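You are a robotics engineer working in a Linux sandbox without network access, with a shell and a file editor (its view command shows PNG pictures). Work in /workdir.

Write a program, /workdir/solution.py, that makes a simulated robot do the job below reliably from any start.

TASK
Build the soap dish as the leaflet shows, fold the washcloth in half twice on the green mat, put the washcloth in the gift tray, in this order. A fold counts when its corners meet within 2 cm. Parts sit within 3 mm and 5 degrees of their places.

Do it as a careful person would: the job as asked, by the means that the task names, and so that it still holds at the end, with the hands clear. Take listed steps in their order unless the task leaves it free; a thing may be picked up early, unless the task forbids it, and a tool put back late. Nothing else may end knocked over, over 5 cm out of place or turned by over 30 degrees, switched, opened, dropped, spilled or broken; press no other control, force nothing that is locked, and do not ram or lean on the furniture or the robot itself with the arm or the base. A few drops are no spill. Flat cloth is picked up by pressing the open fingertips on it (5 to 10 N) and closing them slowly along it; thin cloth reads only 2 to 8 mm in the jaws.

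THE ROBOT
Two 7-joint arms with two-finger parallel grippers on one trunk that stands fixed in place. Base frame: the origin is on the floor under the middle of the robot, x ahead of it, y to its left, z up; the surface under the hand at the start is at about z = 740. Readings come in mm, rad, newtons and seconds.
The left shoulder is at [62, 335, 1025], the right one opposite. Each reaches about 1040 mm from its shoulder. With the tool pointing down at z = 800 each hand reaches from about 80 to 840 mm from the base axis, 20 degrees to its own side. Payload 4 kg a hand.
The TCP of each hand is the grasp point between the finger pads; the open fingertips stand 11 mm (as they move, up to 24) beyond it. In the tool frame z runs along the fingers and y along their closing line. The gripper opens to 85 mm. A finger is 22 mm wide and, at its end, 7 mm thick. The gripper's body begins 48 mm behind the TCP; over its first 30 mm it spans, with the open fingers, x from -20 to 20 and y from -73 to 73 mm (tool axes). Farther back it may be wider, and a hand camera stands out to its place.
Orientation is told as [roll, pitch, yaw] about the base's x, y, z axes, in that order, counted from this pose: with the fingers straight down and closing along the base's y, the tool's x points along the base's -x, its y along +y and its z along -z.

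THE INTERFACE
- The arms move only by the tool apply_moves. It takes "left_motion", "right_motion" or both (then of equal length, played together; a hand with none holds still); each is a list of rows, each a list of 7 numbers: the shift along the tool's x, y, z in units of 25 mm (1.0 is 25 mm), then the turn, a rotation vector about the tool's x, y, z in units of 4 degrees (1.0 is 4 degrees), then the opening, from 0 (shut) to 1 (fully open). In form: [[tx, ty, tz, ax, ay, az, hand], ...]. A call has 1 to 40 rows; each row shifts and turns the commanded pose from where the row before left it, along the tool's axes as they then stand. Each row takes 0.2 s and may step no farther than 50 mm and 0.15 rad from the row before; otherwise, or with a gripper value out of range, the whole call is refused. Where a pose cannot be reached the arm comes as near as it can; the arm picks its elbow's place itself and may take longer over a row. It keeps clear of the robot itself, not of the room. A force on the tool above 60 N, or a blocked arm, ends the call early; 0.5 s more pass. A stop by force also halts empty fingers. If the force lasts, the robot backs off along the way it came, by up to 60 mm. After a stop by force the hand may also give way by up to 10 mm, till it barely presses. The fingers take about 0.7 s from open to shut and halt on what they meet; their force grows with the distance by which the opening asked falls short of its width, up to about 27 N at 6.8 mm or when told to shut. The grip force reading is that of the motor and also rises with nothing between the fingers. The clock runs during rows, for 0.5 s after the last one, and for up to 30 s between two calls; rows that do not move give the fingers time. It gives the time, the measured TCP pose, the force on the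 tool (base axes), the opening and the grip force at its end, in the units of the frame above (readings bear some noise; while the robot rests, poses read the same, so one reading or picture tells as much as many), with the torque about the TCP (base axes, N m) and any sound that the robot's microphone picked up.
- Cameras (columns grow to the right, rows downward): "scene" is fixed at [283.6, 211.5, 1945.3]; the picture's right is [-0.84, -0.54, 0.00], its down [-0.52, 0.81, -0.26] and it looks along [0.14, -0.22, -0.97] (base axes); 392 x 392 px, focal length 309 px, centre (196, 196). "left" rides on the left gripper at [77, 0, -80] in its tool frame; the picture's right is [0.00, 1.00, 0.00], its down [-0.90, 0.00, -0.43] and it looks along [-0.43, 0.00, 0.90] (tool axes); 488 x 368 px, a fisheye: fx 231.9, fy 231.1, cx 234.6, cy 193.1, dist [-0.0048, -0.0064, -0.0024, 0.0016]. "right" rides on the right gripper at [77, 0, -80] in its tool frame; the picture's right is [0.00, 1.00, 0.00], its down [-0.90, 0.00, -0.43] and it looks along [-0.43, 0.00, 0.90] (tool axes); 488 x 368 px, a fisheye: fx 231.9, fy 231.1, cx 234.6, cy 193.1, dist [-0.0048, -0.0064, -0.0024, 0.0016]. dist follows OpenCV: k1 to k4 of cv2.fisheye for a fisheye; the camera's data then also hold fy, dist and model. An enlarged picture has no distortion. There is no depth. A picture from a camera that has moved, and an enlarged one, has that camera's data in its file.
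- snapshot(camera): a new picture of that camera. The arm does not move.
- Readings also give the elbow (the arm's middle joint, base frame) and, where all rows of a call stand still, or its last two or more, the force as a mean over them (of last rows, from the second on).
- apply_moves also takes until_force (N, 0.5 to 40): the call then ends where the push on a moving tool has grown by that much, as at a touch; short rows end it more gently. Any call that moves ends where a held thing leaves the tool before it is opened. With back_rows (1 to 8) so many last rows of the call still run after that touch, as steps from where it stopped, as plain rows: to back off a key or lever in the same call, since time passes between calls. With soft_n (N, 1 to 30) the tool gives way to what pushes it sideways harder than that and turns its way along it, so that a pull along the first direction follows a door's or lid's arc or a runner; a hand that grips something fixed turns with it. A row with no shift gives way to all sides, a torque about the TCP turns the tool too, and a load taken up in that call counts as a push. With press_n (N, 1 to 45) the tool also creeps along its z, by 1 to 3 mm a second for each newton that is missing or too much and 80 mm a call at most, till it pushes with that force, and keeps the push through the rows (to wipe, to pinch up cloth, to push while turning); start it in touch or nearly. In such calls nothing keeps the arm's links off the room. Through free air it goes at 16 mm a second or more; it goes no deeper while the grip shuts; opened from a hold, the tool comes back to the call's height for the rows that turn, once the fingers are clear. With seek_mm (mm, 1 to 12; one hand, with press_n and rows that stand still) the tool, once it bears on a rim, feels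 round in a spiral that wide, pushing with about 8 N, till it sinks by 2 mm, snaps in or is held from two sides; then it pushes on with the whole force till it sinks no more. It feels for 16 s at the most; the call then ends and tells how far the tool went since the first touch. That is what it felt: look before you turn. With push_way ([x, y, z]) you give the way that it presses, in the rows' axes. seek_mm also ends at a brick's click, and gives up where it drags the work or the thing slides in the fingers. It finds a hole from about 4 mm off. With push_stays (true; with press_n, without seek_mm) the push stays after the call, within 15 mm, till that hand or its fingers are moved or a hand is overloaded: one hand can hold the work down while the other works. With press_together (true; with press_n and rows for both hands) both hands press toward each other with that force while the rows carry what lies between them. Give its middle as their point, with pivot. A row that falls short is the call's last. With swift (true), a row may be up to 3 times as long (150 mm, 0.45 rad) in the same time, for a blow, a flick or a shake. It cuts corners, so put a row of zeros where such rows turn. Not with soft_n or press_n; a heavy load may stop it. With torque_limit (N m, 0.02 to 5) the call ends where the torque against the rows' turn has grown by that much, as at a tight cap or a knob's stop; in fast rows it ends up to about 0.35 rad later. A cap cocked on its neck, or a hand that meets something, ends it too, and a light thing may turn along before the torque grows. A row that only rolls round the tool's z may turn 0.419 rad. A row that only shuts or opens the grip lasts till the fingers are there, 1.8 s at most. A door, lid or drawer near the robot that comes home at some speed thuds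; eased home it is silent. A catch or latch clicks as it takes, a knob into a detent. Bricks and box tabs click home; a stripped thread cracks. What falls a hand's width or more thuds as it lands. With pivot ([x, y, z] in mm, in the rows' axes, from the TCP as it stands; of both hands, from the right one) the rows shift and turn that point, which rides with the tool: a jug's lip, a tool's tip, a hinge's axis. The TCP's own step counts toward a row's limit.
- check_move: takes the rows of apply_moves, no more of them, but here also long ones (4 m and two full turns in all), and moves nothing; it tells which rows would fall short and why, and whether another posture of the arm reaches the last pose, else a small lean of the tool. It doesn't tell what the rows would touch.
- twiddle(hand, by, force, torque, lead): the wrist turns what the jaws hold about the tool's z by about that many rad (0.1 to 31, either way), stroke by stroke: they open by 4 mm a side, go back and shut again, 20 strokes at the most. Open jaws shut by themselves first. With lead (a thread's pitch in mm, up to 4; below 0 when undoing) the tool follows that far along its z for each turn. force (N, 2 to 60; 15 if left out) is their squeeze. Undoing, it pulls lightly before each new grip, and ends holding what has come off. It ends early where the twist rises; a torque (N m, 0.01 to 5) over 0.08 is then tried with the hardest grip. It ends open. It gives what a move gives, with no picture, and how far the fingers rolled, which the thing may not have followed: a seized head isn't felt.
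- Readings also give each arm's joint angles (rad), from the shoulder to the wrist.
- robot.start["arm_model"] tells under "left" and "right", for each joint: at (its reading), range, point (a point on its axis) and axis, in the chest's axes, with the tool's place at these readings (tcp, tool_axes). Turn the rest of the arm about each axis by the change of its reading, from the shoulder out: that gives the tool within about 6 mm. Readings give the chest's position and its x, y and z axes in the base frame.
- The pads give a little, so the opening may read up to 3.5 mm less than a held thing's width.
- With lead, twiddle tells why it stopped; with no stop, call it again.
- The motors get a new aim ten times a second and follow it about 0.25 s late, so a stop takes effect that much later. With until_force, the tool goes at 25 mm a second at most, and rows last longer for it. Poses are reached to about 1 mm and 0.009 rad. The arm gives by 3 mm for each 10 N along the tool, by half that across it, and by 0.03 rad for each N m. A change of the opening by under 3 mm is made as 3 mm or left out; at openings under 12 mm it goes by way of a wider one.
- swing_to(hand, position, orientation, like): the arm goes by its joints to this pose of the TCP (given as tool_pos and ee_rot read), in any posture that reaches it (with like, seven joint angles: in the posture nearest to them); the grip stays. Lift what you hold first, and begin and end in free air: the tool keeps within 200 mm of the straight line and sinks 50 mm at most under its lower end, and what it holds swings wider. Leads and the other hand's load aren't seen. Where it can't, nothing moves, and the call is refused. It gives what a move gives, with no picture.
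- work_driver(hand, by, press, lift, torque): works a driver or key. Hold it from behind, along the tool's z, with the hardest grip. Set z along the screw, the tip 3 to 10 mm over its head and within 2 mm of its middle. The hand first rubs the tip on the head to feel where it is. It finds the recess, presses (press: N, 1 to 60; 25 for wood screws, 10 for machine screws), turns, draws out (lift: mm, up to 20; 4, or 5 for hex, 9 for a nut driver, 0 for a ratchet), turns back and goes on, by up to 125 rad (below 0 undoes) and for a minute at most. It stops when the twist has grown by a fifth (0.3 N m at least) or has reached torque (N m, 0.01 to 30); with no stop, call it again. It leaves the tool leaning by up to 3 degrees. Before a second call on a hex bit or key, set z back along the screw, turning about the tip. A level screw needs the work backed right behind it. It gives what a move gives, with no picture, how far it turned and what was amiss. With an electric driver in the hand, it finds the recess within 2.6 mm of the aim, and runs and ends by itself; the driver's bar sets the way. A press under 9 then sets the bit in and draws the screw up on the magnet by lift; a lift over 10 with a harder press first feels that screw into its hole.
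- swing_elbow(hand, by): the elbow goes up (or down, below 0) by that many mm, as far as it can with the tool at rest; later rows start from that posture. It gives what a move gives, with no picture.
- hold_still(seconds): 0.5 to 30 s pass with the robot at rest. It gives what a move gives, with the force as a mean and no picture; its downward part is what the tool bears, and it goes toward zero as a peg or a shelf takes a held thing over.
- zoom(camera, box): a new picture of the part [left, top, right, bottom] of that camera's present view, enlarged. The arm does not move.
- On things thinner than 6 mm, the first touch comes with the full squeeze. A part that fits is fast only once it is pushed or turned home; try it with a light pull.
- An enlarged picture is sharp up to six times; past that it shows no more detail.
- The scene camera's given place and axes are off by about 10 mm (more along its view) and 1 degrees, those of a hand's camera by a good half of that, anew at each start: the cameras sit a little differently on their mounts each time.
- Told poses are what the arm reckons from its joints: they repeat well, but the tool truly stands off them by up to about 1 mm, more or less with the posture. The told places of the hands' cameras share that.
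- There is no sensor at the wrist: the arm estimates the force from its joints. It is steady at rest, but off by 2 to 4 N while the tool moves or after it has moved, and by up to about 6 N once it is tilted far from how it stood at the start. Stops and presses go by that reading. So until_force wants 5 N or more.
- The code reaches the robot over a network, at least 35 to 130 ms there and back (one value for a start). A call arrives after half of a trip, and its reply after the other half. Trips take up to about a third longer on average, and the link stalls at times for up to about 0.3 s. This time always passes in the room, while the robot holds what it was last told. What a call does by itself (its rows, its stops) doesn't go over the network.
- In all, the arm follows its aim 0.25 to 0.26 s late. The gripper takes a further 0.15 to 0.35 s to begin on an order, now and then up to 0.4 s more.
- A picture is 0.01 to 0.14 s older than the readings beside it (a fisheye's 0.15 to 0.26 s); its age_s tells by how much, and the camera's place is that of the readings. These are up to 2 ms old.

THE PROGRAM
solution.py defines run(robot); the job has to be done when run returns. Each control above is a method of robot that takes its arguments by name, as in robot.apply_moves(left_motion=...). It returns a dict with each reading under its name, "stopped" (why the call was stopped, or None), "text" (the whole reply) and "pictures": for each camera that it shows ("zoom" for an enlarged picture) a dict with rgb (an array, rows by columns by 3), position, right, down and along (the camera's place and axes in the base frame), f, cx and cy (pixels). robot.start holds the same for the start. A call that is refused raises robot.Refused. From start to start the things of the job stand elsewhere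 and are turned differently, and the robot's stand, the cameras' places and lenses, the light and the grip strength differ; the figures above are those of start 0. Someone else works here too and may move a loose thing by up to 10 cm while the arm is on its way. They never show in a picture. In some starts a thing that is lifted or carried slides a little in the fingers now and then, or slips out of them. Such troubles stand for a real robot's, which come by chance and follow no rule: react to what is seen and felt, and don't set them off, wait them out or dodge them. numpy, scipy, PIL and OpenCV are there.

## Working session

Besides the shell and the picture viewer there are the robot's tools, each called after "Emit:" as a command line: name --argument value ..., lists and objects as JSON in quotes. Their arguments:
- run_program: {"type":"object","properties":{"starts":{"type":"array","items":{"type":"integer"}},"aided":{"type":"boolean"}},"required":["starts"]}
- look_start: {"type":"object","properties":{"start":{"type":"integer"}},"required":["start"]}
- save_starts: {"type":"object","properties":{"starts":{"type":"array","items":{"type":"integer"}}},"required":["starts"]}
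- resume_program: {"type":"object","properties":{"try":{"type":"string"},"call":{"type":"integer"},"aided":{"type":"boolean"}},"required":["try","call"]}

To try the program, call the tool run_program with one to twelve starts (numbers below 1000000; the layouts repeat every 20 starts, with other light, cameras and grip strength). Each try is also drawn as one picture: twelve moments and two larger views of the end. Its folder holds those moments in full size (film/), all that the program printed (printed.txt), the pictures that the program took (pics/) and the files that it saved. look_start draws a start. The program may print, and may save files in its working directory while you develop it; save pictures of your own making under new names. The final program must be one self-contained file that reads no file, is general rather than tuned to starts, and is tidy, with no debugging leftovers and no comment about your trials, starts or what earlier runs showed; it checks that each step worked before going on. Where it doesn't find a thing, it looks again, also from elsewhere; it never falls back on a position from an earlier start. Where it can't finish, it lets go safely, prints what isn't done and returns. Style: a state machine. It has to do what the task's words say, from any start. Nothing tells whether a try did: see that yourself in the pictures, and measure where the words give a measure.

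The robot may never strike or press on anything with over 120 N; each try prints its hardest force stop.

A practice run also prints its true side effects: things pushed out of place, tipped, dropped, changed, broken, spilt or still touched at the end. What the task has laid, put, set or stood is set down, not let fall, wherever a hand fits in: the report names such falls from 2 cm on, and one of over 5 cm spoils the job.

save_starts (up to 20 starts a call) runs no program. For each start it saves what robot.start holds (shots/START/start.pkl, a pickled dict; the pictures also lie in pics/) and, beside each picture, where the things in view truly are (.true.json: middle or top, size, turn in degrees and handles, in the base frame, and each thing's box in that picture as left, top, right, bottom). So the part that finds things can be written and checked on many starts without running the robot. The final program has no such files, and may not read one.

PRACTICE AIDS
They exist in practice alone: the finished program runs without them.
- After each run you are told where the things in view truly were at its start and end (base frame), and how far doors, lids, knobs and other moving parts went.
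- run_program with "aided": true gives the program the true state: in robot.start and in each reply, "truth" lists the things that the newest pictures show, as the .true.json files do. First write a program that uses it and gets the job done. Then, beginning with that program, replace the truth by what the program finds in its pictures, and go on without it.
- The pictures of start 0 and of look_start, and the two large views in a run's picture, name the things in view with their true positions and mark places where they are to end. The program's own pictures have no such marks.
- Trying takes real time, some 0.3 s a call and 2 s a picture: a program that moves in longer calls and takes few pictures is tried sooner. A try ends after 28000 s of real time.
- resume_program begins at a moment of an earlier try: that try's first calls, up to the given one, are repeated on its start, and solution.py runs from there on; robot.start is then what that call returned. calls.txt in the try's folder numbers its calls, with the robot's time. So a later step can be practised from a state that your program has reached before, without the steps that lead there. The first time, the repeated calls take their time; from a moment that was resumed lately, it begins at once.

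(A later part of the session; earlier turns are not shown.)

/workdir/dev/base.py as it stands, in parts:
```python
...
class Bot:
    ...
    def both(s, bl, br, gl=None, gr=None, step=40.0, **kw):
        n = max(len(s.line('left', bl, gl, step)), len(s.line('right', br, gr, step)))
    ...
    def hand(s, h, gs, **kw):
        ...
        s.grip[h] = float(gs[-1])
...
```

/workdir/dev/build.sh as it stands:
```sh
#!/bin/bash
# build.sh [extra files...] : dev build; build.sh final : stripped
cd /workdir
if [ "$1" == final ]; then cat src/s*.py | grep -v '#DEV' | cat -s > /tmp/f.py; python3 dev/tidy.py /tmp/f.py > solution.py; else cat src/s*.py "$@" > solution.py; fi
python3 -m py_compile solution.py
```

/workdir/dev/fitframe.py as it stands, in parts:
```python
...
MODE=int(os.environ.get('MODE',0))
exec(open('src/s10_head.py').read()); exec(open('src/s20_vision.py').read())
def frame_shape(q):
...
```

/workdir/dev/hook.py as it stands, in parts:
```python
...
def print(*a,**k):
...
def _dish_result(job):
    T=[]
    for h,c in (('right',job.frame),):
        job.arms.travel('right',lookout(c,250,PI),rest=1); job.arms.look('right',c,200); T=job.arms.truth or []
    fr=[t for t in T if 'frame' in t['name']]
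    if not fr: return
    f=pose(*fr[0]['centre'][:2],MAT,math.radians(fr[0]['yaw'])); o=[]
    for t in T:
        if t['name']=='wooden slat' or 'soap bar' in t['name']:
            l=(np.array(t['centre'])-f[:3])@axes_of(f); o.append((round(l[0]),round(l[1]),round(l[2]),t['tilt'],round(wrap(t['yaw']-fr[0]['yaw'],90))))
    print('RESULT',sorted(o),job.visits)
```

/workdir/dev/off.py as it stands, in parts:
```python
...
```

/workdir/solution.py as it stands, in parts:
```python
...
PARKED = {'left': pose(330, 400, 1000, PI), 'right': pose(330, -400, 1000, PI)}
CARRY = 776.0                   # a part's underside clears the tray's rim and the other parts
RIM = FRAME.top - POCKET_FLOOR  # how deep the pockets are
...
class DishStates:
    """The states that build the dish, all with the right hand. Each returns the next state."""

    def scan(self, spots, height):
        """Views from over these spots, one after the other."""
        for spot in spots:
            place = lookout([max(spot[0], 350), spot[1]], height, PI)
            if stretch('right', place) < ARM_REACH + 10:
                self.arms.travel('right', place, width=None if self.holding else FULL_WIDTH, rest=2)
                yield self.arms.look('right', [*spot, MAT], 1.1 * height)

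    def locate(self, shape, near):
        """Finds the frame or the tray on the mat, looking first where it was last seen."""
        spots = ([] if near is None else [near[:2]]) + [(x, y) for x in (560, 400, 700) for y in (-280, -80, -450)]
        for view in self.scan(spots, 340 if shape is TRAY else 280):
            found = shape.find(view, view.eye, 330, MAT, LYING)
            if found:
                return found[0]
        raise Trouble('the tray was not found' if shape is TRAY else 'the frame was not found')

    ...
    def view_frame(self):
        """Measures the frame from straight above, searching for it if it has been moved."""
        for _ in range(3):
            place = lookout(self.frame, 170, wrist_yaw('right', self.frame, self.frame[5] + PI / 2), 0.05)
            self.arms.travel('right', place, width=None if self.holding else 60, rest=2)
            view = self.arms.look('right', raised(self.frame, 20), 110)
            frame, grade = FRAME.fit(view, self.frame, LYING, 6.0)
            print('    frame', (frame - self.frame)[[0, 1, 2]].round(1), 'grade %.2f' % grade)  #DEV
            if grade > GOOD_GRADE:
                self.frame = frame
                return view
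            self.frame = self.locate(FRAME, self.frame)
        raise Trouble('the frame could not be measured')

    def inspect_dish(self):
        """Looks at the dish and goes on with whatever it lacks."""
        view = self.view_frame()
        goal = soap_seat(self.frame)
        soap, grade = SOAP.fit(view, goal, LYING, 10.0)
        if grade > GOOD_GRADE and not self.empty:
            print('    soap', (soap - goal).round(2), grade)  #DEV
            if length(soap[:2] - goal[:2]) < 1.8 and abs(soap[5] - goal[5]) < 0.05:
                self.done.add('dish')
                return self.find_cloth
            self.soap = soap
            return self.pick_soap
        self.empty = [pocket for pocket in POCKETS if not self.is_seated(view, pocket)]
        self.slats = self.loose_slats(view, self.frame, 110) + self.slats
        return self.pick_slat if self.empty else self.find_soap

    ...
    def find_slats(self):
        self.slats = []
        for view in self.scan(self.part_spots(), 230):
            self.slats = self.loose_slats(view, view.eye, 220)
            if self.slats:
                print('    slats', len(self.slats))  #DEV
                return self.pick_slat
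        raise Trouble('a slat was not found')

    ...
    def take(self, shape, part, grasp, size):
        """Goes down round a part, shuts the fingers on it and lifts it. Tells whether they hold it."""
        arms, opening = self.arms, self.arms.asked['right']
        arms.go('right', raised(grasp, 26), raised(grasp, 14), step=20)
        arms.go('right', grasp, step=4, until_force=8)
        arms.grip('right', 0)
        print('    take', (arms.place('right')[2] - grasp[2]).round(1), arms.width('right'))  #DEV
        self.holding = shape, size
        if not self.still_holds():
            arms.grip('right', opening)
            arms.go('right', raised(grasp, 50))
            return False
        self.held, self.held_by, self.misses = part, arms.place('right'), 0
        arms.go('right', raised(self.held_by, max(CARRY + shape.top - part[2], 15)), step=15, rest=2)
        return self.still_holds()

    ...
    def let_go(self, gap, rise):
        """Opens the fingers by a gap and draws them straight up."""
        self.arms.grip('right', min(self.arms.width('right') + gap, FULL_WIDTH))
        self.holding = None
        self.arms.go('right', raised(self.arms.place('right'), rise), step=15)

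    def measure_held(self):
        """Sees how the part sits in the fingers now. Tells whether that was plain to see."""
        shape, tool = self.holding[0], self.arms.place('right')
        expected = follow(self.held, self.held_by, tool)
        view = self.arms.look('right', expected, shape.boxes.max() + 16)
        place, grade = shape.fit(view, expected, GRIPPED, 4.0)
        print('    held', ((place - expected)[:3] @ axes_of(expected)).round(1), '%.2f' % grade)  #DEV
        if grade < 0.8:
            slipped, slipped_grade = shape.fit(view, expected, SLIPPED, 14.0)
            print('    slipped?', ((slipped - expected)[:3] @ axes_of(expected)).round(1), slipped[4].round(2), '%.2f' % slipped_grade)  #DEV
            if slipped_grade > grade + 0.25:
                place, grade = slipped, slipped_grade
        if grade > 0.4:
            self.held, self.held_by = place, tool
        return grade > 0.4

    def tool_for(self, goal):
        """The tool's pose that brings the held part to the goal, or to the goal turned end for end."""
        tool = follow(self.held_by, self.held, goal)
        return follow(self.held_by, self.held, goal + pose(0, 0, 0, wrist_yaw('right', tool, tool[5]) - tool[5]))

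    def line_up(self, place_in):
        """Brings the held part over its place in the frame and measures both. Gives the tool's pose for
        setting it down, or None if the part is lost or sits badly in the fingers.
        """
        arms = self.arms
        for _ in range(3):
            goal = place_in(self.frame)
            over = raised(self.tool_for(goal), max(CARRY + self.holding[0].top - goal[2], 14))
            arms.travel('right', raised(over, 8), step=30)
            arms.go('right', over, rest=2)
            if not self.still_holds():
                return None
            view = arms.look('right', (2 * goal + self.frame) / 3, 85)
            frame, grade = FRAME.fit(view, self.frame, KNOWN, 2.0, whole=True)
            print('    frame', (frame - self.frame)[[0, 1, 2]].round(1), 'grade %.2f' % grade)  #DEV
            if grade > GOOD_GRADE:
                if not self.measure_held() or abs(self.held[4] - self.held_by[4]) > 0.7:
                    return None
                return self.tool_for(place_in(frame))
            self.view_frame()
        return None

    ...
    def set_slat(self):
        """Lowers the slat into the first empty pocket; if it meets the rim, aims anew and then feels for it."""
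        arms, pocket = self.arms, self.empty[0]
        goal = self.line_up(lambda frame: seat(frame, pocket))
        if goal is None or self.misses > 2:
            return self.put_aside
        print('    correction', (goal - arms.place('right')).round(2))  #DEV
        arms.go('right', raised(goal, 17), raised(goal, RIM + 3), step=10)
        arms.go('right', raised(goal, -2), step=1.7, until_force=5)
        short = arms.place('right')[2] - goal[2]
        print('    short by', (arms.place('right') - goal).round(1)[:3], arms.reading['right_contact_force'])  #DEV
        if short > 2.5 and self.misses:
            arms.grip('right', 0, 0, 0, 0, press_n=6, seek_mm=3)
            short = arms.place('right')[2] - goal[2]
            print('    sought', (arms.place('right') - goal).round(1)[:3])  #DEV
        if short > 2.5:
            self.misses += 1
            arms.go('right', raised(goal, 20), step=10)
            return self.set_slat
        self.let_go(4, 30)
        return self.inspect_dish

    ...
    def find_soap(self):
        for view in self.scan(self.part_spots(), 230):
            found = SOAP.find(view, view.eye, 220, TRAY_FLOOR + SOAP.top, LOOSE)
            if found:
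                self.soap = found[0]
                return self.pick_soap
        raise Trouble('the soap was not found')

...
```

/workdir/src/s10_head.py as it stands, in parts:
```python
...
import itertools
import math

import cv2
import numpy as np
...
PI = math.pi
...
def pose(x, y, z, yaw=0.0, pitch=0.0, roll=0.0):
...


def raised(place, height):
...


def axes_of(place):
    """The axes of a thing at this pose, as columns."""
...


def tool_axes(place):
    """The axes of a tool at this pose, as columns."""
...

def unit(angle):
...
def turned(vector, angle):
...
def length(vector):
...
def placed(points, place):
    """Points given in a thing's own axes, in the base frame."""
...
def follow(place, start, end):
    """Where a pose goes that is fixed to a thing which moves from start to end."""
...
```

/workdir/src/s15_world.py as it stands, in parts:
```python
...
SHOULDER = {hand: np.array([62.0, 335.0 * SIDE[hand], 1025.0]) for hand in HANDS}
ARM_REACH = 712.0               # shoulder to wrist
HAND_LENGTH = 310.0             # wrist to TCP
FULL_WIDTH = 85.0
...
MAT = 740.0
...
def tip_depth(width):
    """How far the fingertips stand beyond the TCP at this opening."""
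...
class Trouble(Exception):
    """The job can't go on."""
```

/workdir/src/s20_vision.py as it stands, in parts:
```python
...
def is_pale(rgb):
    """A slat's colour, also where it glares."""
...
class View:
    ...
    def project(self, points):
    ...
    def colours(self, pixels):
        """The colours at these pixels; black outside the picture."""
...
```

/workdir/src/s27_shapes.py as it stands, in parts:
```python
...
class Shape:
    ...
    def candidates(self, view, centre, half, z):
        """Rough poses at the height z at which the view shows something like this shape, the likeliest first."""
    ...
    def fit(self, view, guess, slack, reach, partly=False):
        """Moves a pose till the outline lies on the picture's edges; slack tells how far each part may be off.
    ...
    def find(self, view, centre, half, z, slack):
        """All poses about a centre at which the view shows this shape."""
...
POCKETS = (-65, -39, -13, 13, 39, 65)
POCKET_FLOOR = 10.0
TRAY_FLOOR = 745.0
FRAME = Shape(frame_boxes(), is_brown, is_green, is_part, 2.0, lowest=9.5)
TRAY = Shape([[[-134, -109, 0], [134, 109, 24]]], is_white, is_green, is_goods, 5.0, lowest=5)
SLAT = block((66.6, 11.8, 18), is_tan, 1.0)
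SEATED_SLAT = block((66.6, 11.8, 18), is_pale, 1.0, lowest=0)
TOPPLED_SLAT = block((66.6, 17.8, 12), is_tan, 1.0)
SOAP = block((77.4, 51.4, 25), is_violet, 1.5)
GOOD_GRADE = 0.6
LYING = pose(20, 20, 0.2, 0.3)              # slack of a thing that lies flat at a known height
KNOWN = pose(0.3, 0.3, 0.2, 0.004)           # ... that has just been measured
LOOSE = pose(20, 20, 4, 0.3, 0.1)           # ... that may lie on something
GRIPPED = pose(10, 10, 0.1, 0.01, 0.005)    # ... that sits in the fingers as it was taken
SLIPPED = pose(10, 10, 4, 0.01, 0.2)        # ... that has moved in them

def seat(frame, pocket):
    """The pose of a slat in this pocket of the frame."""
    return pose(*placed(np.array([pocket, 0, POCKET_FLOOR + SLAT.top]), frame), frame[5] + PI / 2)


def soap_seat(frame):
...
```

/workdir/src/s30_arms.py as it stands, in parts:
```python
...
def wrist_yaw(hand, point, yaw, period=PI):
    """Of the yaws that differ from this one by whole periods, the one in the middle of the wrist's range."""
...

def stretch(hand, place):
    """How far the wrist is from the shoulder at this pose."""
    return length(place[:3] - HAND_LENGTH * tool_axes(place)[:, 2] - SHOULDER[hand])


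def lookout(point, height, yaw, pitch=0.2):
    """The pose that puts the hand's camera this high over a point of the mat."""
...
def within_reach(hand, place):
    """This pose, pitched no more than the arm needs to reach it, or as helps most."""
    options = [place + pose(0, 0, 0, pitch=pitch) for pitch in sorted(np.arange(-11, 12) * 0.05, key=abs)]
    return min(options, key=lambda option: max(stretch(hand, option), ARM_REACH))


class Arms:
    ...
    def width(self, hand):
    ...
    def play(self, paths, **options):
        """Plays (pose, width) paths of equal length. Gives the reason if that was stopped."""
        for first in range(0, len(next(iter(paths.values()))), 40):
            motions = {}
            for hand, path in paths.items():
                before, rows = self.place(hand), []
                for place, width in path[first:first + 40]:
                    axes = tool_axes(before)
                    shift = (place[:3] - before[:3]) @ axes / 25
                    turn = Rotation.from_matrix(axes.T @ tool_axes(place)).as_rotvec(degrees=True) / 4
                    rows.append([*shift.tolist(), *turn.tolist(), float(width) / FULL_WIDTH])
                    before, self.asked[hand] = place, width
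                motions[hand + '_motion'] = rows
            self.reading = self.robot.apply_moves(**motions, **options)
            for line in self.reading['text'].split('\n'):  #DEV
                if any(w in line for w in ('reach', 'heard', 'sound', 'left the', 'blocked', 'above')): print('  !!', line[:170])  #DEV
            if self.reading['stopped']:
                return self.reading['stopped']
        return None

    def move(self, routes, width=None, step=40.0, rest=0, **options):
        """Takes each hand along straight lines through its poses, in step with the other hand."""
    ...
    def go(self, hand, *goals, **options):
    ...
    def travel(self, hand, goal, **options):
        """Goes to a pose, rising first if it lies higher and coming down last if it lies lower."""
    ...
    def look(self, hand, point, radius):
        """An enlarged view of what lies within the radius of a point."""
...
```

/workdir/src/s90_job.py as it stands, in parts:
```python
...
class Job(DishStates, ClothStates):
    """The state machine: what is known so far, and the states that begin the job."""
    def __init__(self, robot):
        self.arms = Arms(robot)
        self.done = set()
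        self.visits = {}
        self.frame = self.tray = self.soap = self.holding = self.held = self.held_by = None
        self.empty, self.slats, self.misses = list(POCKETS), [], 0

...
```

View /workdir/v/a.png

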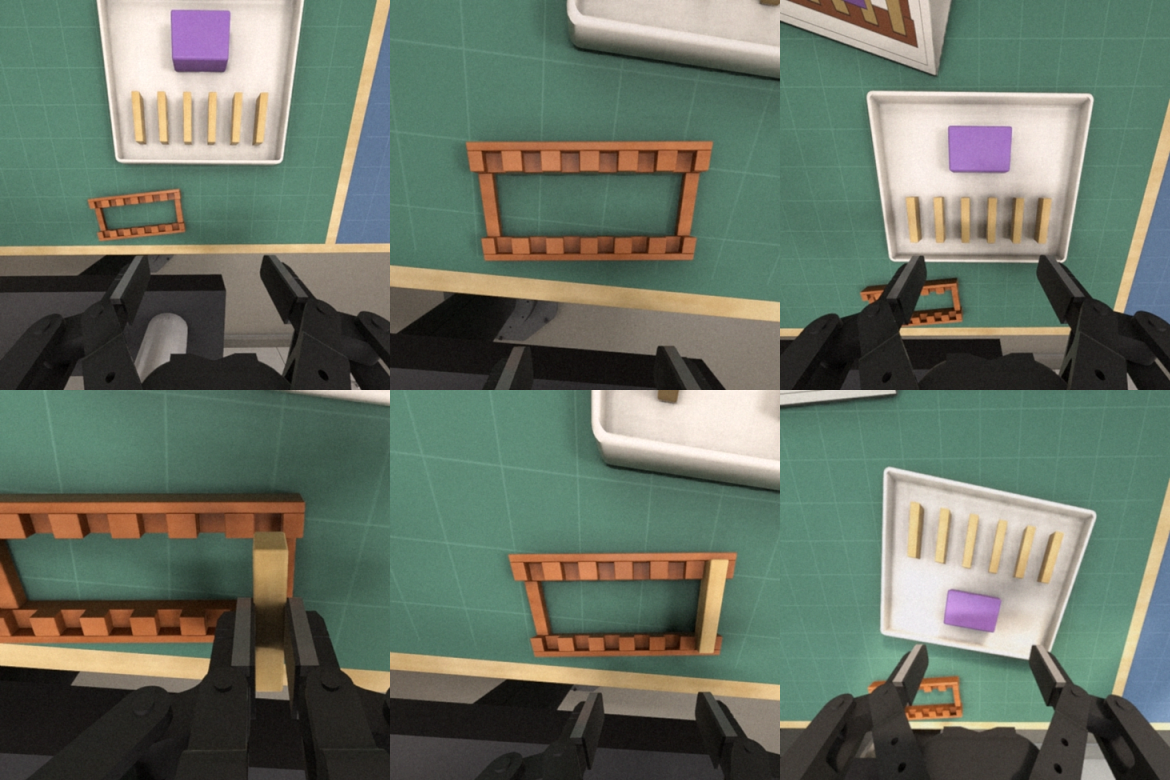

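```bash
cd /workdir; python3 - <<'E'
p='src/s15_world.py'; s=open(p).read()
s=s.replace("ARM_REACH = 712.0               # shoulder to wrist\n","ARM_FOLDED = 250.0              # shoulder to wrist, at the least\nARM_REACH = 712.0               # ... and at the most\n")
open(p,'w').write(s)
p='src/s30_arms.py'; s=open(p).read()
s=s.replace('''def stretch(hand, place):
    """How far the wrist is from the shoulder at this pose."""
    return length(place[:3] - HAND_LENGTH * tool_axes(place)[:, 2] - SHOULDER[hand])
''','''def shortfall(hand, place):
    """How far the wrist would have to be beyond its reach, outward or inward, at this pose."""
    span = length(place[:3] - HAND_LENGTH * tool_axes(place)[:, 2] - SHOULDER[hand])
    return max(span - ARM_REACH, ARM_FOLDED - span, 0.0)
''')
s=s.replace("key=lambda option: max(stretch(hand, option), ARM_REACH))","key=lambda option: shortfall(hand, option))")
s=s.replace('''            if self.reading['stopped']:
                return self.reading['stopped']
''','''            if self.reading['stopped']:
                return self.reading['stopped']
            if any(length(self.place(hand)[:3] - path[:first + 40][-1][0][:3]) > 15 for hand, path in paths.items()):
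                return 'fell short'
''')
open(p,'w').write(s)
p='src/s10_head.py'; s=open(p).read()
s=s.replace("import math\n","import math\nfrom collections import namedtuple\n")
open(p,'w').write(s)
E
cat > src/s40_dish.py <<'E'

# ---------------------------------------------------------------- the soap dish

READY = {'left': pose(430, 230, 1000, PI), 'right': pose(430, -330, 1000, PI)}
PARKED = {'left': pose(330, 400, 1000, PI), 'right': pose(330, -400, 1000, PI)}
CARRY = 776.0                   # a part's underside clears the tray's rim and the other parts
RIM = FRAME.top - POCKET_FLOOR  # how deep the pockets are
HOVER = 38.0                    # how far over a grasp the hand stops to look

Part = namedtuple('Part', 'shape place')

# A grip turns the hand by turn against the part, shuts from opening to size, reaches bite below the
# part's top and lies shift beside its middle. Each shape's best grip comes first.
Grip = namedtuple('Grip', 'turn size opening bite shift lean', defaults=(0.0, 0.0))
GRIPS = {
    SLAT: [Grip(0, 12, 22, 7), Grip(0, 12, 17, 7), Grip(0, 12, 17, 7, 14), Grip(0, 12, 17, 7, -14),
           Grip(PI / 2, 67, 75, 7)],
    TOPPLED_SLAT: [Grip(PI / 2, 67, 77, 6, lean=-0.5), Grip(PI / 2, 67, 77, 3, lean=0.8), Grip(0, 18, 24, 7)],
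    SOAP: [Grip(0, 52, 66, 16), Grip(0, 52, 59, 12), Grip(PI / 2, 78, 85, 14)],
}


def grasp_pose(part, grip):
    """The right tool's pose for this grip, leaning if it has to reach."""
    tips = placed(np.array([grip.shift, 0, part.shape.top - grip.bite]), part.place)
    depth = tip_depth(grip.size)
    grasp = pose(*tips[:2], tips[2] + depth, wrist_yaw('right', tips, part.place[5] + grip.turn), grip.lean)
    if not grip.lean:
        grasp = within_reach('right', grasp)
    grasp[:3] = tips - depth * tool_axes(grasp)[:, 2]
    return grasp


def room_around(points, centre, yaw, half):
    """How far the nearest of the points stays outside an upright box of these half sizes."""
    return (abs(turned(points[:, :2] - centre[:2], -yaw)) - half).max(1).min()


class DishStates:
    """The states that build the dish, all with the right hand. Each returns the next state."""

    def scan(self, spots, height):
        """Views from over these spots, one after the other."""
        for spot in spots:
            place = within_reach('right', lookout([max(spot[0], 350), spot[1]], height, PI))
            if shortfall('right', place) < 10:
                self.arms.travel('right', place, width=None if self.holding else FULL_WIDTH, rest=2)
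                yield self.arms.look('right', [*spot, MAT], 1.1 * height)

    def locate(self, shape, near):
        """Finds the frame or the tray on the mat, looking first where it was last seen."""
        spots = ([] if near is None else [near[:2]]) + [(x, y) for x in (560, 400, 700) for y in (-280, -80, -450)]
        for view in self.scan(spots, 340 if shape is TRAY else 280):
            found = shape.find(view, view.eye, 330, MAT, LYING)
            if found:
                return found[0]
        raise Trouble('the tray was not found' if shape is TRAY else 'the frame was not found')

    def view_frame(self):
        """Measures the frame from above, searching for it if it has been moved."""
        for _ in range(3):
            yaw = wrist_yaw('right', self.frame, self.frame[5] + PI / 2)
            place = within_reach('right', lookout(self.frame[:2] - 20 * unit(yaw), 170, yaw, 0.0))
            self.arms.travel('right', place, width=None if self.holding else 70, rest=2)
            view = self.arms.look('right', raised(self.frame, 20), 110)
            frame, grade = FRAME.fit(view, self.frame, LYING, 6.0)
            print('    frame', (frame - self.frame)[[0, 1, 2]].round(1), 'grade %.2f' % grade)  #DEV
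            if grade > GOOD_GRADE:
                self.frame = frame
                return view
            self.frame = self.locate(FRAME, self.frame)
        raise Trouble('the frame could not be measured')

    def is_seated(self, view, pocket):
        goal = seat(self.frame, pocket)
        slat, grade = SEATED_SLAT.fit(view, goal, SEATED, 2.5, partly=True)
        if grade > 0.2: print('    seated?', pocket, ((slat - goal)[:3] @ axes_of(goal)).round(1), (slat - goal)[4:].round(3), '%.2f' % grade)  #DEV
        return grade > GOOD_GRADE and length(slat[:2] - goal[:2]) < 2.0 and slat[2] - goal[2] < 1.6

    def inspect_dish(self):
        """Looks at the dish and goes on with whatever it lacks."""
        view = self.view_frame()
        if not self.empty:
            goal = soap_seat(self.frame)
            soap, grade = SOAP.fit(view, goal, LYING, 10.0)
            print('    soap', (soap - goal).round(2), grade)  #DEV
            if grade < GOOD_GRADE:
                return self.find_parts
            if length(soap[:2] - goal[:2]) < 1.8 and abs(soap[5] - goal[5]) < 0.05:
                self.done.add('dish')
                return self.find_cloth
            self.parts = [Part(SOAP, soap)]
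            return self.pick_part
        self.empty = [pocket for pocket in POCKETS if not self.is_seated(view, pocket)]
        self.parts = [part for part in self.loose_parts(view, self.frame, 120) if part.shape is not SOAP]
        return self.pick_part if self.parts and self.empty else self.find_parts

    def seated_slats(self):
        return [Part(SLAT, seat(self.frame, pocket)) for pocket in POCKETS if pocket not in self.empty]

    def loose_parts(self, view, centre, half):
        """The parts that a view shows, but for seated slats and for places that have proved empty."""
        parts = [Part(SOAP, place) for place in SOAP.find(view, centre, half, TRAY_FLOOR + SOAP.top, LOOSE)]
        taken = [slat.place for slat in self.seated_slats()] + self.ghosts
        for guess in SLAT.candidates(view, centre, half, TRAY_FLOOR + 7):
            part, grade = best_fit(view, [SLAT, TOPPLED_SLAT], guess)
            if grade > GOOD_GRADE and all(length(part.place[:2] - other[:2]) > 8 for other in taken):
                parts.append(part)
                taken.append(part.place)
        return parts

    def wanted(self):
        return [part for part in self.parts if (part.shape is SOAP) != bool(self.empty)]

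    def find_parts(self):
        """Looks for the next part in the tray, then by the frame, then farther round them."""
        middle = (self.tray[:2] + self.frame[:2]) / 2
        around = [middle + offset for offset in ([0, 0], [0, 200], [0, -200], [230, 0], [-120, 170], [-120, -170])]
        for number, view in enumerate(self.scan([self.tray[:2], self.frame[:2] + [40, 0]] + around, 250)):
            if number == 0:
                tray, grade = TRAY.fit(view, self.tray, LYING, 8.0)
                print('    tray', (tray - self.tray)[:2].round(1), 'grade %.2f' % grade)  #DEV
                self.tray = tray if grade > GOOD_GRADE else self.locate(TRAY, self.tray)
            self.parts = self.loose_parts(view, view.eye, 230)
            if self.wanted():
                print('    parts', len(self.parts))  #DEV
                return self.pick_part
        if self.ghosts:
            self.ghosts = []
            return self.inspect_dish
        raise Trouble('a slat was not found' if self.empty else 'the soap was not found')

    def obstacles(self, but, above):
        """Points on the edges of everything known round the dish that is higher than a level, but for one part."""
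        things = [Part(TRAY, self.tray), Part(FRAME, self.frame)] + self.parts + self.seated_slats()
        points = np.concatenate([placed(thing.shape.points, thing.place) for thing in things if thing is not but])
        return points[points[:, 2] > min(above, MAT + 20)]

    def merit(self, part, grip):
        """Rates a grip by the room for its fingers, by the arm's reach and by its rank."""
        grasp = grasp_pose(part, grip)
        points = self.obstacles(part, part.place[2] + part.shape.top - grip.bite - 3)
        room = room_around(points, placed(np.array([grip.shift, 0, 0]), part.place), grasp[5], [11, grip.opening / 2 + 12])
        reach = max(shortfall('right', raised(grasp, height)) for height in (0, HOVER))
        tried = sum(grip == old and length(part.place[:2] - spot[:2]) < 8 for spot, old in self.failed_grips)
        return min(room, 2) - reach - 3 * abs(grasp[4] - grip.lean) - 0.7 * GRIPS[part.shape].index(grip) - 8 * tried

    def close_look(self, rough, grip):
        """Hovers over a part and gives it as it truly lies, or None if it isn't there any more."""
        self.arms.travel('right', raised(grasp_pose(rough, grip), HOVER), width=max(grip.opening, 30), rest=2)
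        view = self.arms.look('right', rough.place, 65)
        part, grade = best_fit(view, [SOAP] if rough.shape is SOAP else [SLAT, TOPPLED_SLAT], rough.place)
        print('    close', '%.2f' % grade, part.place.round(2), part.shape.top, grip)  #DEV
        if grade < GOOD_GRADE:
            return None
        shape, place = part
        floor = TRAY_FLOOR if room_around(place[None], self.tray, self.tray[5], TRAY.boxes[0, 1, :2]) < 0 else MAT
        if abs(place[2] - shape.top - floor) < 4.5 and abs(place[4]) < 0.06:
            place = shape.fit(view, pose(*place[:2], floor + shape.top, place[5]), LYING, 3.0)[0]
        return Part(shape, place)

    def pick_part(self):
        """Takes whichever wanted part gives the best grip."""
        rough, grip = max(((part, grip) for part in self.wanted() for grip in GRIPS[part.shape]),
                          key=lambda choice: self.merit(*choice))
        part = self.close_look(rough, grip)
        if part is None:
            self.ghosts.append(rough.place)
            return self.find_parts
        self.parts = [other for other in self.parts if other is not rough]
        if part.shape is not rough.shape:
            self.parts = [other for other in self.parts if other.shape is SOAP] + [part]
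            return self.pick_part
        if not self.take(part, grip):
            self.failed_grips.append((part.place, grip))
            return self.inspect_dish
        self.ghosts, self.failed_grips = [], []
        if part.shape is TOPPLED_SLAT or abs(self.holding - grip.size) > 2.5 or not self.measure_held():
            return self.put_aside
        return self.set_soap if part.shape is SOAP else self.set_slat

    def take(self, part, grip):
        """Goes down round a part, shuts the fingers on it and lifts it. Tells whether they hold it."""
        arms, grasp = self.arms, grasp_pose(part, grip)
        arms.go('right', raised(grasp, 26), raised(grasp, grip.bite + 6), width=grip.opening, step=20, rest=1)
        arms.go('right', grasp, step=3, until_force=7)
        landed = arms.place('right')[2] > grasp[2] + 0.6 * grip.bite
        if not landed:
            arms.grip('right', 0)
        print('    take', (arms.place('right')[2] - grasp[2]).round(1), arms.width('right'))  #DEV
        if landed or arms.width('right') < 8:
            arms.grip('right', grip.opening)
            arms.go('right', raised(grasp, HOVER))
            return False
        self.held, self.held_by, self.holding, self.misses = part, arms.place('right'), arms.width('right'), 0
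        arms.go('right', raised(self.held_by, max(CARRY + part.shape.top - part.place[2], 15)), step=15, rest=2)
        return self.still_holds()

    def still_holds(self):
        if self.holding and self.arms.width('right') < min(self.holding - 3.5, 8):
            print('    LOST', self.arms.width('right'))  #DEV
            self.holding = None
        return self.holding is not None

    def let_go(self, gap, rise):
        """Opens the fingers by a gap and draws them straight up."""
        self.arms.grip('right', min(self.arms.width('right') + gap, FULL_WIDTH))
        self.holding = None
        self.arms.go('right', raised(self.arms.place('right'), rise), step=15)

    def measure_held(self):
        """Sees how the part sits in the fingers now. Tells whether that was plain to see."""
        shape, tool = self.held.shape, self.arms.place('right')
        expected = follow(self.held.place, self.held_by, tool)
        view = self.arms.look('right', expected, shape.boxes.max() + 18)
        place, grade = shape.fit(view, expected, GRIPPED, 4.0, partly=True)
        print('    held', ((place - expected)[:3] @ axes_of(expected)).round(1), '%.2f' % grade)  #DEV
        if grade < 0.8:
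            slipped, slipped_grade = shape.fit(view, expected, SLIPPED, 14.0, partly=True)
            print('    slipped?', ((slipped - expected)[:3] @ axes_of(expected)).round(1), slipped[4].round(2), '%.2f' % slipped_grade)  #DEV
            if slipped_grade > grade + 0.2:
                place, grade = slipped, slipped_grade
        if grade > GOOD_GRADE:
            self.held, self.held_by = Part(shape, place), tool
        return grade > GOOD_GRADE

    def tool_for(self, goal):
        """The tool's pose that brings the held part to the goal, or to the goal turned end for end."""
        tool = follow(self.held_by, self.held.place, goal)
        turn = wrist_yaw('right', tool, tool[5]) - tool[5]
        return follow(self.held_by, self.held.place, goal + pose(0, 0, 0, turn))

    def line_up(self, place_in):
        """Brings the held part over its place in the frame and measures both. Gives the tool's pose for
        setting it down, or None if the part is lost, sits badly in the fingers or the frame has been moved.
        """
        arms, goal = self.arms, place_in(self.frame)
        over = raised(self.tool_for(goal), max(CARRY + self.held.shape.top - goal[2], 12))
        if shortfall('right', over) > 15:
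            return None
        arms.travel('right', over, step=30, rest=2)
        if not self.still_holds():
            return None
        view = arms.look('right', (2 * goal + self.frame) / 3, 95)
        frame, grade = FRAME.fit(view, self.frame, KNOWN, 2.0, partly=True)
        print('    frame', (frame - self.frame)[[0, 1, 2]].round(1), 'grade %.2f' % grade)  #DEV
        if grade < GOOD_GRADE or not self.measure_held():
            return None
        return self.tool_for(place_in(frame))

    def set_slat(self):
        """Lowers the slat into the first empty pocket; if it meets the rim, lifts it and aims anew."""
        arms, pocket = self.arms, self.empty[0]
        goal = self.line_up(lambda frame: seat(frame, pocket))
        if goal is None:
            return self.put_aside
        goal = goal + getattr(self, 'offset', lambda g: 0)(goal)  #DEV
        print('    correction', (goal - arms.place('right')).round(2))  #DEV
        arms.go('right', raised(goal, 17), raised(goal, RIM + 3), step=10)
        arms.go('right', raised(goal, -1.5), step=1.7, until_force=5)
        print('    short by', (arms.place('right') - goal).round(1)[:3], arms.reading['right_contact_force'])  #DEV
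        if arms.place('right')[2] - goal[2] > 4.5:
            self.misses += 1
            arms.go('right', raised(goal, 20), step=10)
            return self.set_slat if self.misses < 3 else self.put_aside
        self.let_go(4, 30)
        return self.inspect_dish

    def set_soap(self):
        goal = self.line_up(soap_seat)
        if goal is None:
            return self.put_aside
        self.arms.go('right', raised(goal, 6), step=10)
        self.arms.go('right', raised(goal, -4), step=1.7, until_force=5)
        print('    short by', (self.arms.place('right') - goal).round(1)[:3], self.arms.reading['right_contact_force'])  #DEV
        self.let_go(12, 40)
        return self.inspect_dish

    def put_aside(self):
        """Sets the held part down where the tray has most room, to be taken anew; a toppled slat is stood up."""
        if self.still_holds():
            shape = self.held.shape
            stand_up = shape is TOPPLED_SLAT and self.holding > 50
            roll = math.copysign(1.35, self.held_by[4] * math.sin(self.held_by[5] - self.held.place[5])) * stand_up
            points = self.obstacles(None, MAT + 8)
            spots = [pose(*placed(np.array([x, y, TRAY_FLOOR - MAT + (10.5 if stand_up else shape.top)]), self.tray),
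                          self.tray[5] + turn, 0, roll)
                     for x in range(-90, 91, 10) for y in range(-70, 71, 10) for turn in (0, PI / 2)]
            goal = self.tool_for(max(spots, key=lambda spot: room_around(points, spot, spot[5], shape.boxes[0, 1, :2] + 18)
                                     - shortfall('right', raised(self.tool_for(spot), HOVER))))
            print('    aside', goal.round(2))  #DEV
            self.arms.travel('right', raised(goal, CARRY + 4 - TRAY_FLOOR), step=30)
            self.arms.go('right', raised(goal, -8), step=3, until_force=6)
            self.let_go(12, HOVER)
        return self.inspect_dish
E
python3 - <<'E'
p='/workdir/src/s27_shapes.py'; s=open(p).read()
s=s.replace('''LOOSE = pose(''','''SEATED = pose(1, 1, 4, 0.02, 0.1)            # ... that is in its pocket or on the rim
LOOSE = pose(''')
s=s.replace('''def seat(frame, pocket):''','''Part = namedtuple('Part', 'shape place')


def best_fit(view, shapes, guess):
    """The part, of any of these shapes, that best matches a view near a guessed pose, and its grade."""
    fits = [(shape, *shape.fit(view, guess, LOOSE, 8.0)) for shape in shapes]
    shape, place, grade = max(fits, key=lambda fit: fit[2])
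    return Part(shape, place), grade


def seat(frame, pocket):''')
open(p,'w').write(s)
p='/workdir/src/s40_dish.py'; s=open(p).read()
s=s.replace("Part = namedtuple('Part', 'shape place')\n\n","")
open(p,'w').write(s)
p='/workdir/src/s90_job.py'; s=open(p).read()
s=s.replace("self.frame = self.tray = self.soap = self.holding","self.frame = self.tray = self.holding")
s=s.replace("self.empty, self.slats, self.misses = list(POCKETS), [], 0","self.empty, self.parts, self.ghosts, self.failed_grips, self.misses = list(POCKETS), [], [], [], 0")
open(p,'w').write(s)
E
cat > /tmp/a.py <<'E'
import sys; sys.path.insert(0,'dev')
from off import *
import time
p=Part(TOPPLED_SLAT,pose(600,-300,751,1.3))
for g in GRIPS[TOPPLED_SLAT][:2]:
  for yaw in (1.3,1.3+PI,-0.2):
    j=Job.__new__(Job); j.held=Part(TOPPLED_SLAT,pose(600,-300,751,yaw)); j.held_by=grasp_pose(j.held,g)
    roll = math.copysign(1.35, j.held_by[4] * math.sin(j.held_by[5] - j.held.place[5]))
    print(j.held_by, j.tool_for(pose(600,-300,755.5,0.3,0,roll)))
t=time.time()
for i in range(570): j.tool_for(pose(600,-300,755.5,0.3,0,roll))
print(time.time()-t)
E
python3 /tmp/a.py
```

```text
[ 607.77 -302.16  765.77    0.     -0.5     2.87] [ 596.26 -287.92  766.61   -0.      0.85    1.87]
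[ 607.77 -302.16  765.77    0.     -0.5     2.87] [ 596.26 -287.92  766.61    0.      0.85    1.87]
[ 601.6  -292.09  765.77    0.     -0.5     4.51] [ 596.26 -287.92  766.61    0.      0.85    1.87]
[ 588.37 -296.77  765.72    0.      0.8     2.87] [ 603.46 -311.2   770.5     0.     -0.55    1.87]
[ 588.37 -296.77  765.72    0.      0.8     2.87] [ 603.46 -311.2   770.5    -0.     -0.55    1.87]
[ 597.6  -311.83  765.72    0.      0.8     4.51] [ 603.46 -311.2   770.5    -0.     -0.55    1.87]
0.07625341415405273
```

```bash
cd /workdir; python3 - <<'E'
p='src/s40_dish.py'; s=open(p).read()
s=s.replace('''        self.parts = [part for part in self.loose_parts(view, self.frame, 120) if part.shape is not SOAP]
        return self.pick_part if self.parts and self.empty else self.find_parts
''','''        self.strays = self.loose_parts(view, self.frame, 120, [])
        if not self.strays:
            self.strays = [Part(SLAT, seat(self.frame, pocket)) for pocket in self.empty if self.is_blocked(view, pocket)]
        return self.find_parts
''')
s=s.replace('''    def inspect_dish(self):''','''    def is_blocked(self, view, pocket):
        line = placed(np.array([[[along, 0, SLAT.top] for along in range(-20, 21, 4)]]), seat(self.frame, pocket))
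        return is_pale(view.colours(view.project(line))).mean() > 0.6

    def inspect_dish(self):''')
s=s.replace('''            if grade < GOOD_GRADE:
                return self.find_parts
            if length(soap[:2] - goal[:2]) < 1.8 and abs(soap[5] - goal[5]) < 0.05:
                self.done.add('dish')
                return self.find_cloth
            self.parts = [Part(SOAP, soap)]
            return self.pick_part
''','''            if grade > GOOD_GRADE and length(soap[:2] - goal[:2]) < 1.8 and abs(soap[5] - goal[5]) < 0.05:
                self.done.add('dish')
                return self.find_cloth
            self.strays = [Part(SOAP, soap)] if grade > GOOD_GRADE else []
            return self.find_parts
''')
s=s.replace('''    def loose_parts(self, view, centre, half):
        """The parts that a view shows, but for seated slats and for places that have proved empty."""
        parts = [Part(SOAP, place) for place in SOAP.find(view, centre, half, TRAY_FLOOR + SOAP.top, LOOSE)]
        taken = [slat.place for slat in self.seated_slats()] + self.ghosts
        for guess in SLAT.candidates(view, centre, half, TRAY_FLOOR + 7):
            part, grade = best_fit(view, [SLAT, TOPPLED_SLAT], guess)
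            if grade > GOOD_GRADE and all(length(part.place[:2] - other[:2]) > 8 for other in taken):
                parts.append(part)
                taken.append(part.place)
        return parts

    def wanted(self):
        return [part for part in self.parts if (part.shape is SOAP) != bool(self.empty)]
''','''    def loose_parts(self, view, centre, half, known):
        """The known parts and those that a view adds, but for seated slats and places that have proved empty."""
        parts = list(known)
        for shapes in ([SOAP], [SLAT, TOPPLED_SLAT]):
            for guess in shapes[0].candidates(view, centre, half, TRAY_FLOOR - 2 + shapes[0].top):
                part, grade = best_fit(view, shapes, guess)
                taken = [other.place for other in parts + self.seated_slats()] + self.ghosts
                if grade > GOOD_GRADE and all(length(part.place[:2] - other[:2]) > 8 for other in taken):
                    parts.append(part)
        return parts

    def wanted(self):
        """The parts that may go in next; those that lie on or by the frame come first."""
        strays, parts = ([part for part in parts if (part.shape is SOAP) != bool(self.empty)]
                         for parts in (self.strays, self.parts))
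        return strays or parts
''')
s=s.replace("self.parts = self.loose_parts(view, view.eye, 230)","self.parts = self.loose_parts(view, view.eye, 230, self.strays)")
s=s.replace('''        if part is None:
            self.ghosts.append(rough.place)
            return self.find_parts
        self.parts = [other for other in self.parts if other is not rough]
        if part.shape is not rough.shape:
            self.parts = [other for other in self.parts if other.shape is SOAP] + [part]
            return self.pick_part
''','''        self.parts, self.strays = [other for other in self.parts if other is not rough], []
        if part is None:
            self.ghosts.append(rough.place)
            return self.find_parts
        if part.shape is not rough.shape:
            self.parts.append(part)
            self.strays = [part]
            return self.pick_part
''')
s=s.replace("        goal = goal + getattr(self, 'offset', lambda g: 0)(goal)  #DEV\n","")
open(p,'w').write(s)
p='src/s90_job.py'; s=open(p).read()
s=s.replace("self.empty, self.parts, self.ghosts, self.failed_grips, self.misses = list(POCKETS), [], [], [], 0","self.empty, self.misses = list(POCKETS), 0\n        self.parts, self.strays, self.ghosts, self.failed_grips = [], [], [], []")
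s=s.replace("> 24:","> 30:")
open(p,'w').write(s)
E
cat > dev/e5.py <<'E'
# deliberate mis-aims and drops
class Test(Job):
    def set_slat(self):
        k=POCKETS.index(self.empty[0]); self.seen=getattr(self,'seen',set()); arms=self.arms
        if k in self.seen: return Job.set_slat(self)
        self.seen.add(k)
        goal=self.line_up(lambda frame: seat(frame, self.empty[0]))
        if goal is None: return self.put_aside
        sgn=1 if int(self.tray[0])%2 else -1
        off=[(1.8,0,0),(0,1.6,0),None,(3,0,0),(0,0,0.05),None][k]
        print('    TEST',k,off,sgn)
        if off is None:
            if k==5: arms.go('right',pose(*((self.frame[:2]+self.tray[:2])/2),goal[2]+28,goal[5]+0.5))
            else: arms.go('right',goal+pose(8,6*sgn,24,0.3))
            arms.grip('right',40); self.holding=None; arms.go('right',raised(arms.place('right'),30)); return self.inspect_dish
        goal=goal+pose(*turned(np.array(off[:2])*sgn,goal[5]),0,off[2]*sgn)
        arms.go('right', raised(goal, 17), raised(goal, RIM + 3), step=10)
        arms.go('right', raised(goal, -1.5), step=1.7, until_force=5)
        print('    short by', (arms.place('right') - goal).round(1)[:3])
        self.let_go(4,30)
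        return self.inspect_dish
    def inspect_dish(self):
        r=Job.inspect_dish(self)
        print('    TRUE',[(np.round((np.array(t['centre'])-self.frame[:3])@axes_of(self.frame)).astype(int).tolist(),t['tilt']) for t in self.arms.truth if t['name']=='wooden slat' and 'centre' in t and length(np.array(t['centre'][:2])-self.frame[:2])<110])
        return r
def run(robot):
    j=Test(robot); j.run()
    if not j.holding: _dish_result(j)
E
sed -i "s/    print('RESULT',sorted(o),job.visits)/    print('RESULT',[x for x in sorted(o) if not (abs(x[1])<=1 and x[2]==19 and x[3]==0)],len(o),{k[:9]:v for k,v in job.visits.items() if v>1})/" dev/hook.py
cat > dev/lg.sh <<'E'
#!/bin/bash
# lg.sh RUN START [sed range] [width] [split state]
cat runs/$1_start$2/log.txt | tr -s ' ' | sed 's/^ \[view \([0-9]*\)\]/v\1/; s/Grip(turn=\([0-9.]\{1,3\}\)[0-9]*, size=[0-9]*, opening=\([0-9]*\), bite=[0-9]*, shift=\([-0-9.]*\), lean=\([-0-9.]*\))/G(\1,\2,\3,\4)/' | tr '\n' '|' | sed "s/|\(${5:-inspect_dish}\)/\n\1/g" | cut -c1-${4:-600} | sed -n "${3:-1,\$}p"; echo
E
chmod +x dev/lg.sh; dev/build.sh dev/hook.py dev/e5.py
```

```text
(no output)
```

Emit:
run_program --starts '[2,5,8,9]' --aided true

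```text
start 2: the program ran to its end; ended at 592 s after 403 calls; force stops 0; side effects: none; picture: runs/015_start2/film.png
truly, at the start (base frame, mm): soap dish frame middle [411.0, -317.0, 748.0], turned -86.0 degrees; wooden slat middle [729.0, -369.0, 754.0], turned 88.0 degrees; wooden slat middle [691.0, -368.0, 754.0], turned 88.0 degrees; wooden slat middle [653.0, -366.0, 754.0], turned 88.0 degrees; wooden slat middle [615.0, -365.0, 754.0], turned 88.0 degrees; wooden slat middle [577.0, -364.0, 754.0], turned 88.0 degrees; wooden slat middle [539.0, -363.0, 754.0], turned 88.0 degrees; violet soap bar middle [631.0, -459.0, 757.0], turned 178.0 degrees; washcloth middle [625.0, 111.0, 760.0], its own corners [[663.0, 51.0, 743.0], [581.0, 118.0, 743.0], [564.0, 231.0, 749.0], [749.0, 118.0, 745.0]], 41% lying open; green mat top [734.0, -180.0, 740.0], turned 90.0 degrees; gift tray top [632.0, -412.0, 745.0], turned 178.0 degrees; gift tray middle [632.0, -412.0, 752.0], turned 178.0 degrees; wing nut middle [661.0, -750.0, 758.0], turned -180.0 degrees
truly, at the end (base frame, mm): soap dish frame middle [413.0, -318.0, 748.0], turned -85.0 degrees; wooden slat middle [417.0, -357.0, 759.0], turned -175.0 degrees; wooden slat middle [413.0, -306.0, 759.0], turned -175.0 degrees; wooden slat middle [643.0, -374.0, 754.0], turned 178.0 degrees; wooden slat middle [410.0, -280.0, 759.0], turned -174.0 degrees; wooden slat middle [420.0, -383.0, 759.0], turned -175.0 degrees; wooden slat middle [414.0, -331.0, 759.0], turned -175.0 degrees; violet soap bar middle [631.0, -459.0, 757.0], turned 178.0 degrees; washcloth middle [625.0, 111.0, 760.0], its own corners [[663.0, 51.0, 743.0], [581.0, 118.0, 743.0], [564.0, 231.0,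 749.0], [749.0, 118.0, 745.0]], 41% lying open; green mat top [734.0, -180.0, 740.0], turned 90.0 degrees; gift tray top [632.0, -412.0, 745.0], turned 178.0 degrees; gift tray middle [632.0, -412.0, 752.0], turned 178.0 degrees
Stopped: too many tries at find parts
NOT done: build the soap dish
NOT done: fold the washcloth twice
NOT done: put the washcloth in the tray
RESULT [(76, 224, 14, 0, -7), (159, 205, 17, 0, -7)] 7 {'inspect_d': 19, 'find_part': 31, 'pick_part': 30, 'set_slat': 21, 'put_aside': 9}

start 5: the program ran to its end; ended at 519 s after 423 calls; force stops 0; side effects: dish slat2 is still touched; picture: runs/015_start5/film.png
truly, at the start (base frame, mm): soap dish frame middle [434.0, -139.0, 748.0], turned -86.0 degrees; wooden slat middle [681.0, -356.0, 754.0], turned -11.0 degrees; wooden slat middle [688.0, -318.0, 754.0], turned -11.0 degrees; wooden slat middle [695.0, -281.0, 754.0], turned -11.0 degrees; wooden slat middle [702.0, -243.0, 754.0], turned -11.0 degrees; wooden slat middle [709.0, -206.0, 754.0], turned -11.0 degrees; wooden slat middle [716.0, -169.0, 754.0], turned -11.0 degrees; violet soap bar middle [607.0, -245.0, 757.0], turned 79.0 degrees; washcloth middle [510.0, 292.0, 759.0], its own corners [[559.0, 237.0, 743.0], [463.0, 286.0, 743.0], [425.0, 389.0, 750.0], [633.0, 325.0, 745.0]], 43% lying open; green mat top [734.0, -30.0, 740.0], turned 90.0 degrees; gift tray top [654.0, -254.0, 745.0], turned 79.0 degrees; gift tray middle [654.0, -254.0, 752.0], turned 79.0 degrees
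truly, at the end (base frame, mm): soap dish frame middle [424.0, -139.0, 748.0], turned -87.0 degrees; wooden slat middle [647.0, -160.0, 754.0], turned -11.0 degrees; wooden slat middle [642.0, -343.0, 754.0], turned -11.0 degrees; wooden slat middle [695.0, -280.0, 784.0], turned -11.0 degrees; wooden slat middle [702.0, -243.0, 754.0], turned -11.0 degrees; wooden slat middle [641.0, -159.0, 772.0], turned -11.0 degrees; wooden slat middle [636.0, -342.0, 772.0], turned -11.0 degrees; violet soap bar middle [618.0, -247.0, 757.0], turned 93.0 degrees; washcloth middle [510.0, 292.0, 759.0], its own corners [[559.0, 237.0, 743.0], [463.0, 286.0, 743.0], [425.0, 389.0, 750.0], [633.0, 325.0, 745.0]], 43% lying open; green mat top [734.0, -30.0, 740.0], turned 90.0 degrees; gift tray top [654.0, -254.0, 745.0], turned 79.0 degrees; gift tray middle [654.0, -254.0, 752.0], turned 79.0 degrees; wing nut middle [661.0, -600.0, 758.0], turned 180.0 degrees; short wall middle [809.0, -600.0, 773.0], turned 180.0 degrees; wing nut middle [661.0, -650.0, 758.0], turned 180.0 degrees; short wall middle [809.0, -650.0, 773.0], turned 180.0 degrees
Stopped: too many tries at set slat
NOT done: build the soap dish
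NOT done: fold the washcloth twice
NOT done: put the washcloth in the tray

start 8: the program ran to its end; ended at 616 s after 455 calls; force stops 0; side effects: dish slat4 is still touched; picture: runs/015_start8/film.png
truly, at the start (base frame, mm): soap dish frame middle [332.0, -294.0, 748.0], turned -84.0 degrees; wooden slat middle [485.0, -311.0, 754.0], turned 179.0 degrees; wooden slat middle [485.0, -349.0, 754.0], turned 179.0 degrees; wooden slat middle [485.0, -387.0, 754.0], turned 179.0 degrees; wooden slat middle [484.0, -425.0, 754.0], turned 179.0 degrees; wooden slat middle [484.0, -463.0, 754.0], turned 179.0 degrees; wooden slat middle [483.0, -501.0, 754.0], turned 179.0 degrees; violet soap bar middle [577.0, -407.0, 757.0], turned -91.0 degrees; washcloth middle [505.0, 182.0, 759.0], its own corners [[553.0, 131.0, 743.0], [456.0, 179.0, 743.0], [421.0, 283.0, 749.0], [627.0, 209.0, 745.0]], 42% lying open; green mat top [634.0, -180.0, 740.0], turned 90.0 degrees; gift tray top [530.0, -407.0, 745.0], turned -91.0 degrees; gift tray middle [530.0, -407.0, 752.0], turned -91.0 degrees; wing nut middle [561.0, -750.0, 758.0], turned 180.0 degrees; wing nut middle [561.0, -800.0, 758.0], turned 180.0 degrees; short wall middle [709.0, -750.0, 773.0], turned 180.0 degrees; wing nut middle [561.0, -850.0, 758.0], turned 180.0 degrees
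truly, at the end (base frame, mm): soap dish frame middle [331.0, -296.0, 748.0], turned -82.0 degrees; wooden slat middle [340.0, -360.0, 759.0], turned -172.0 degrees; wooden slat middle [336.0, -335.0, 759.0], turned -172.0 degrees; wooden slat middle [489.0, -356.0, 754.0], turned 179.0 degrees; wooden slat middle [489.0, -406.0, 754.0], turned 178.0 degrees; wooden slat middle [341.0, -362.0, 783.0], turned -173.0 degrees; wooden slat middle [483.0, -501.0, 754.0], turned 179.0 degrees; violet soap bar middle [577.0, -407.0, 757.0], turned -91.0 degrees; washcloth middle [505.0, 182.0, 759.0], its own corners [[553.0, 131.0, 743.0], [456.0, 179.0, 743.0], [421.0, 283.0, 749.0], [627.0, 209.0, 745.0]], 42% lying open; green mat top [634.0, -180.0, 740.0], turned 90.0 degrees; gift tray top [530.0, -407.0, 745.0], turned -91.0 degrees; gift tray middle [530.0, -407.0, 752.0], turned -91.0 degrees; wing nut middle [561.0, -750.0, 758.0], turned 180.0 degrees
Stopped: too many tries at set slat
NOT done: build the soap dish
NOT done: fold the washcloth twice
NOT done: put the washcloth in the tray

start 9: the program ran to its end; ended at 572 s after 424 calls; force stops 0; side effects: dish slat3 is still touched; picture: runs/015_start9/film.png
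truly, at the start (base frame, mm): soap dish frame middle [384.0, -295.0, 748.0], turned -105.0 degrees; wooden slat middle [542.0, -210.0, 754.0], turned -179.0 degrees; wooden slat middle [542.0, -248.0, 754.0], turned -179.0 degrees; wooden slat middle [543.0, -286.0, 754.0], turned -179.0 degrees; wooden slat middle [544.0, -324.0, 754.0], turned -179.0 degrees; wooden slat middle [544.0, -362.0, 754.0], turned -179.0 degrees; wooden slat middle [545.0, -400.0, 754.0], turned -179.0 degrees; violet soap bar middle [636.0, -304.0, 757.0], turned -89.0 degrees; washcloth middle [515.0, 217.0, 761.0], its own corners [[556.0, 159.0, 743.0], [473.0, 228.0, 743.0], [458.0, 340.0, 750.0], [638.0, 212.0, 745.0]], 40% lying open; green mat top [684.0, -80.0, 740.0], turned 90.0 degrees; gift tray top [589.0, -304.0, 745.0], turned -89.0 degrees; gift tray middle [589.0, -304.0, 752.0], turned -89.0 degrees; wing nut middle [611.0, -650.0, 758.0], turned -180.0 degrees; leaflet middle [831.0, -76.0, 873.0], turned -93.0 degrees; wing nut middle [611.0, -700.0, 758.0], turned -180.0 degrees; short wall middle [759.0, -650.0, 773.0], turned -180.0 degrees
truly, at the end (base frame, mm): soap dish frame middle [384.0, -296.0, 748.0], turned -106.0 degrees; wooden slat middle [415.0, -240.0, 759.0], turned 173.0 degrees; wooden slat middle [366.0, -359.0, 759.0], turned 164.0 degrees; wooden slat middle [559.0, -245.0, 754.0], turned -89.0 degrees; wooden slat middle [372.0, -333.0, 778.0], turned 165.0 degrees; wooden slat middle [549.0, -353.0, 754.0], turned 91.0 degrees; wooden slat middle [374.0, -334.0, 759.0], turned 164.0 degrees; violet soap bar middle [636.0, -304.0, 757.0], turned -89.0 degrees; washcloth middle [515.0, 217.0, 761.0], its own corners [[556.0, 159.0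, 743.0], [473.0, 228.0, 743.0], [458.0, 340.0, 750.0], [638.0, 212.0, 745.0]], 40% lying open; green mat top [684.0, -80.0, 740.0], turned 90.0 degrees; gift tray top [589.0, -304.0, 745.0], turned -89.0 degrees; gift tray middle [589.0, -304.0, 752.0], turned -89.0 degrees; wing nut middle [611.0, -650.0, 758.0], turned -180.0 degrees; wing nut middle [611.0, -700.0, 758.0], turned -180.0 degrees
Stopped: too many tries at set slat
NOT done: build the soap dish
NOT done: fold the washcloth twice
NOT done: put the washcloth in the tray
```

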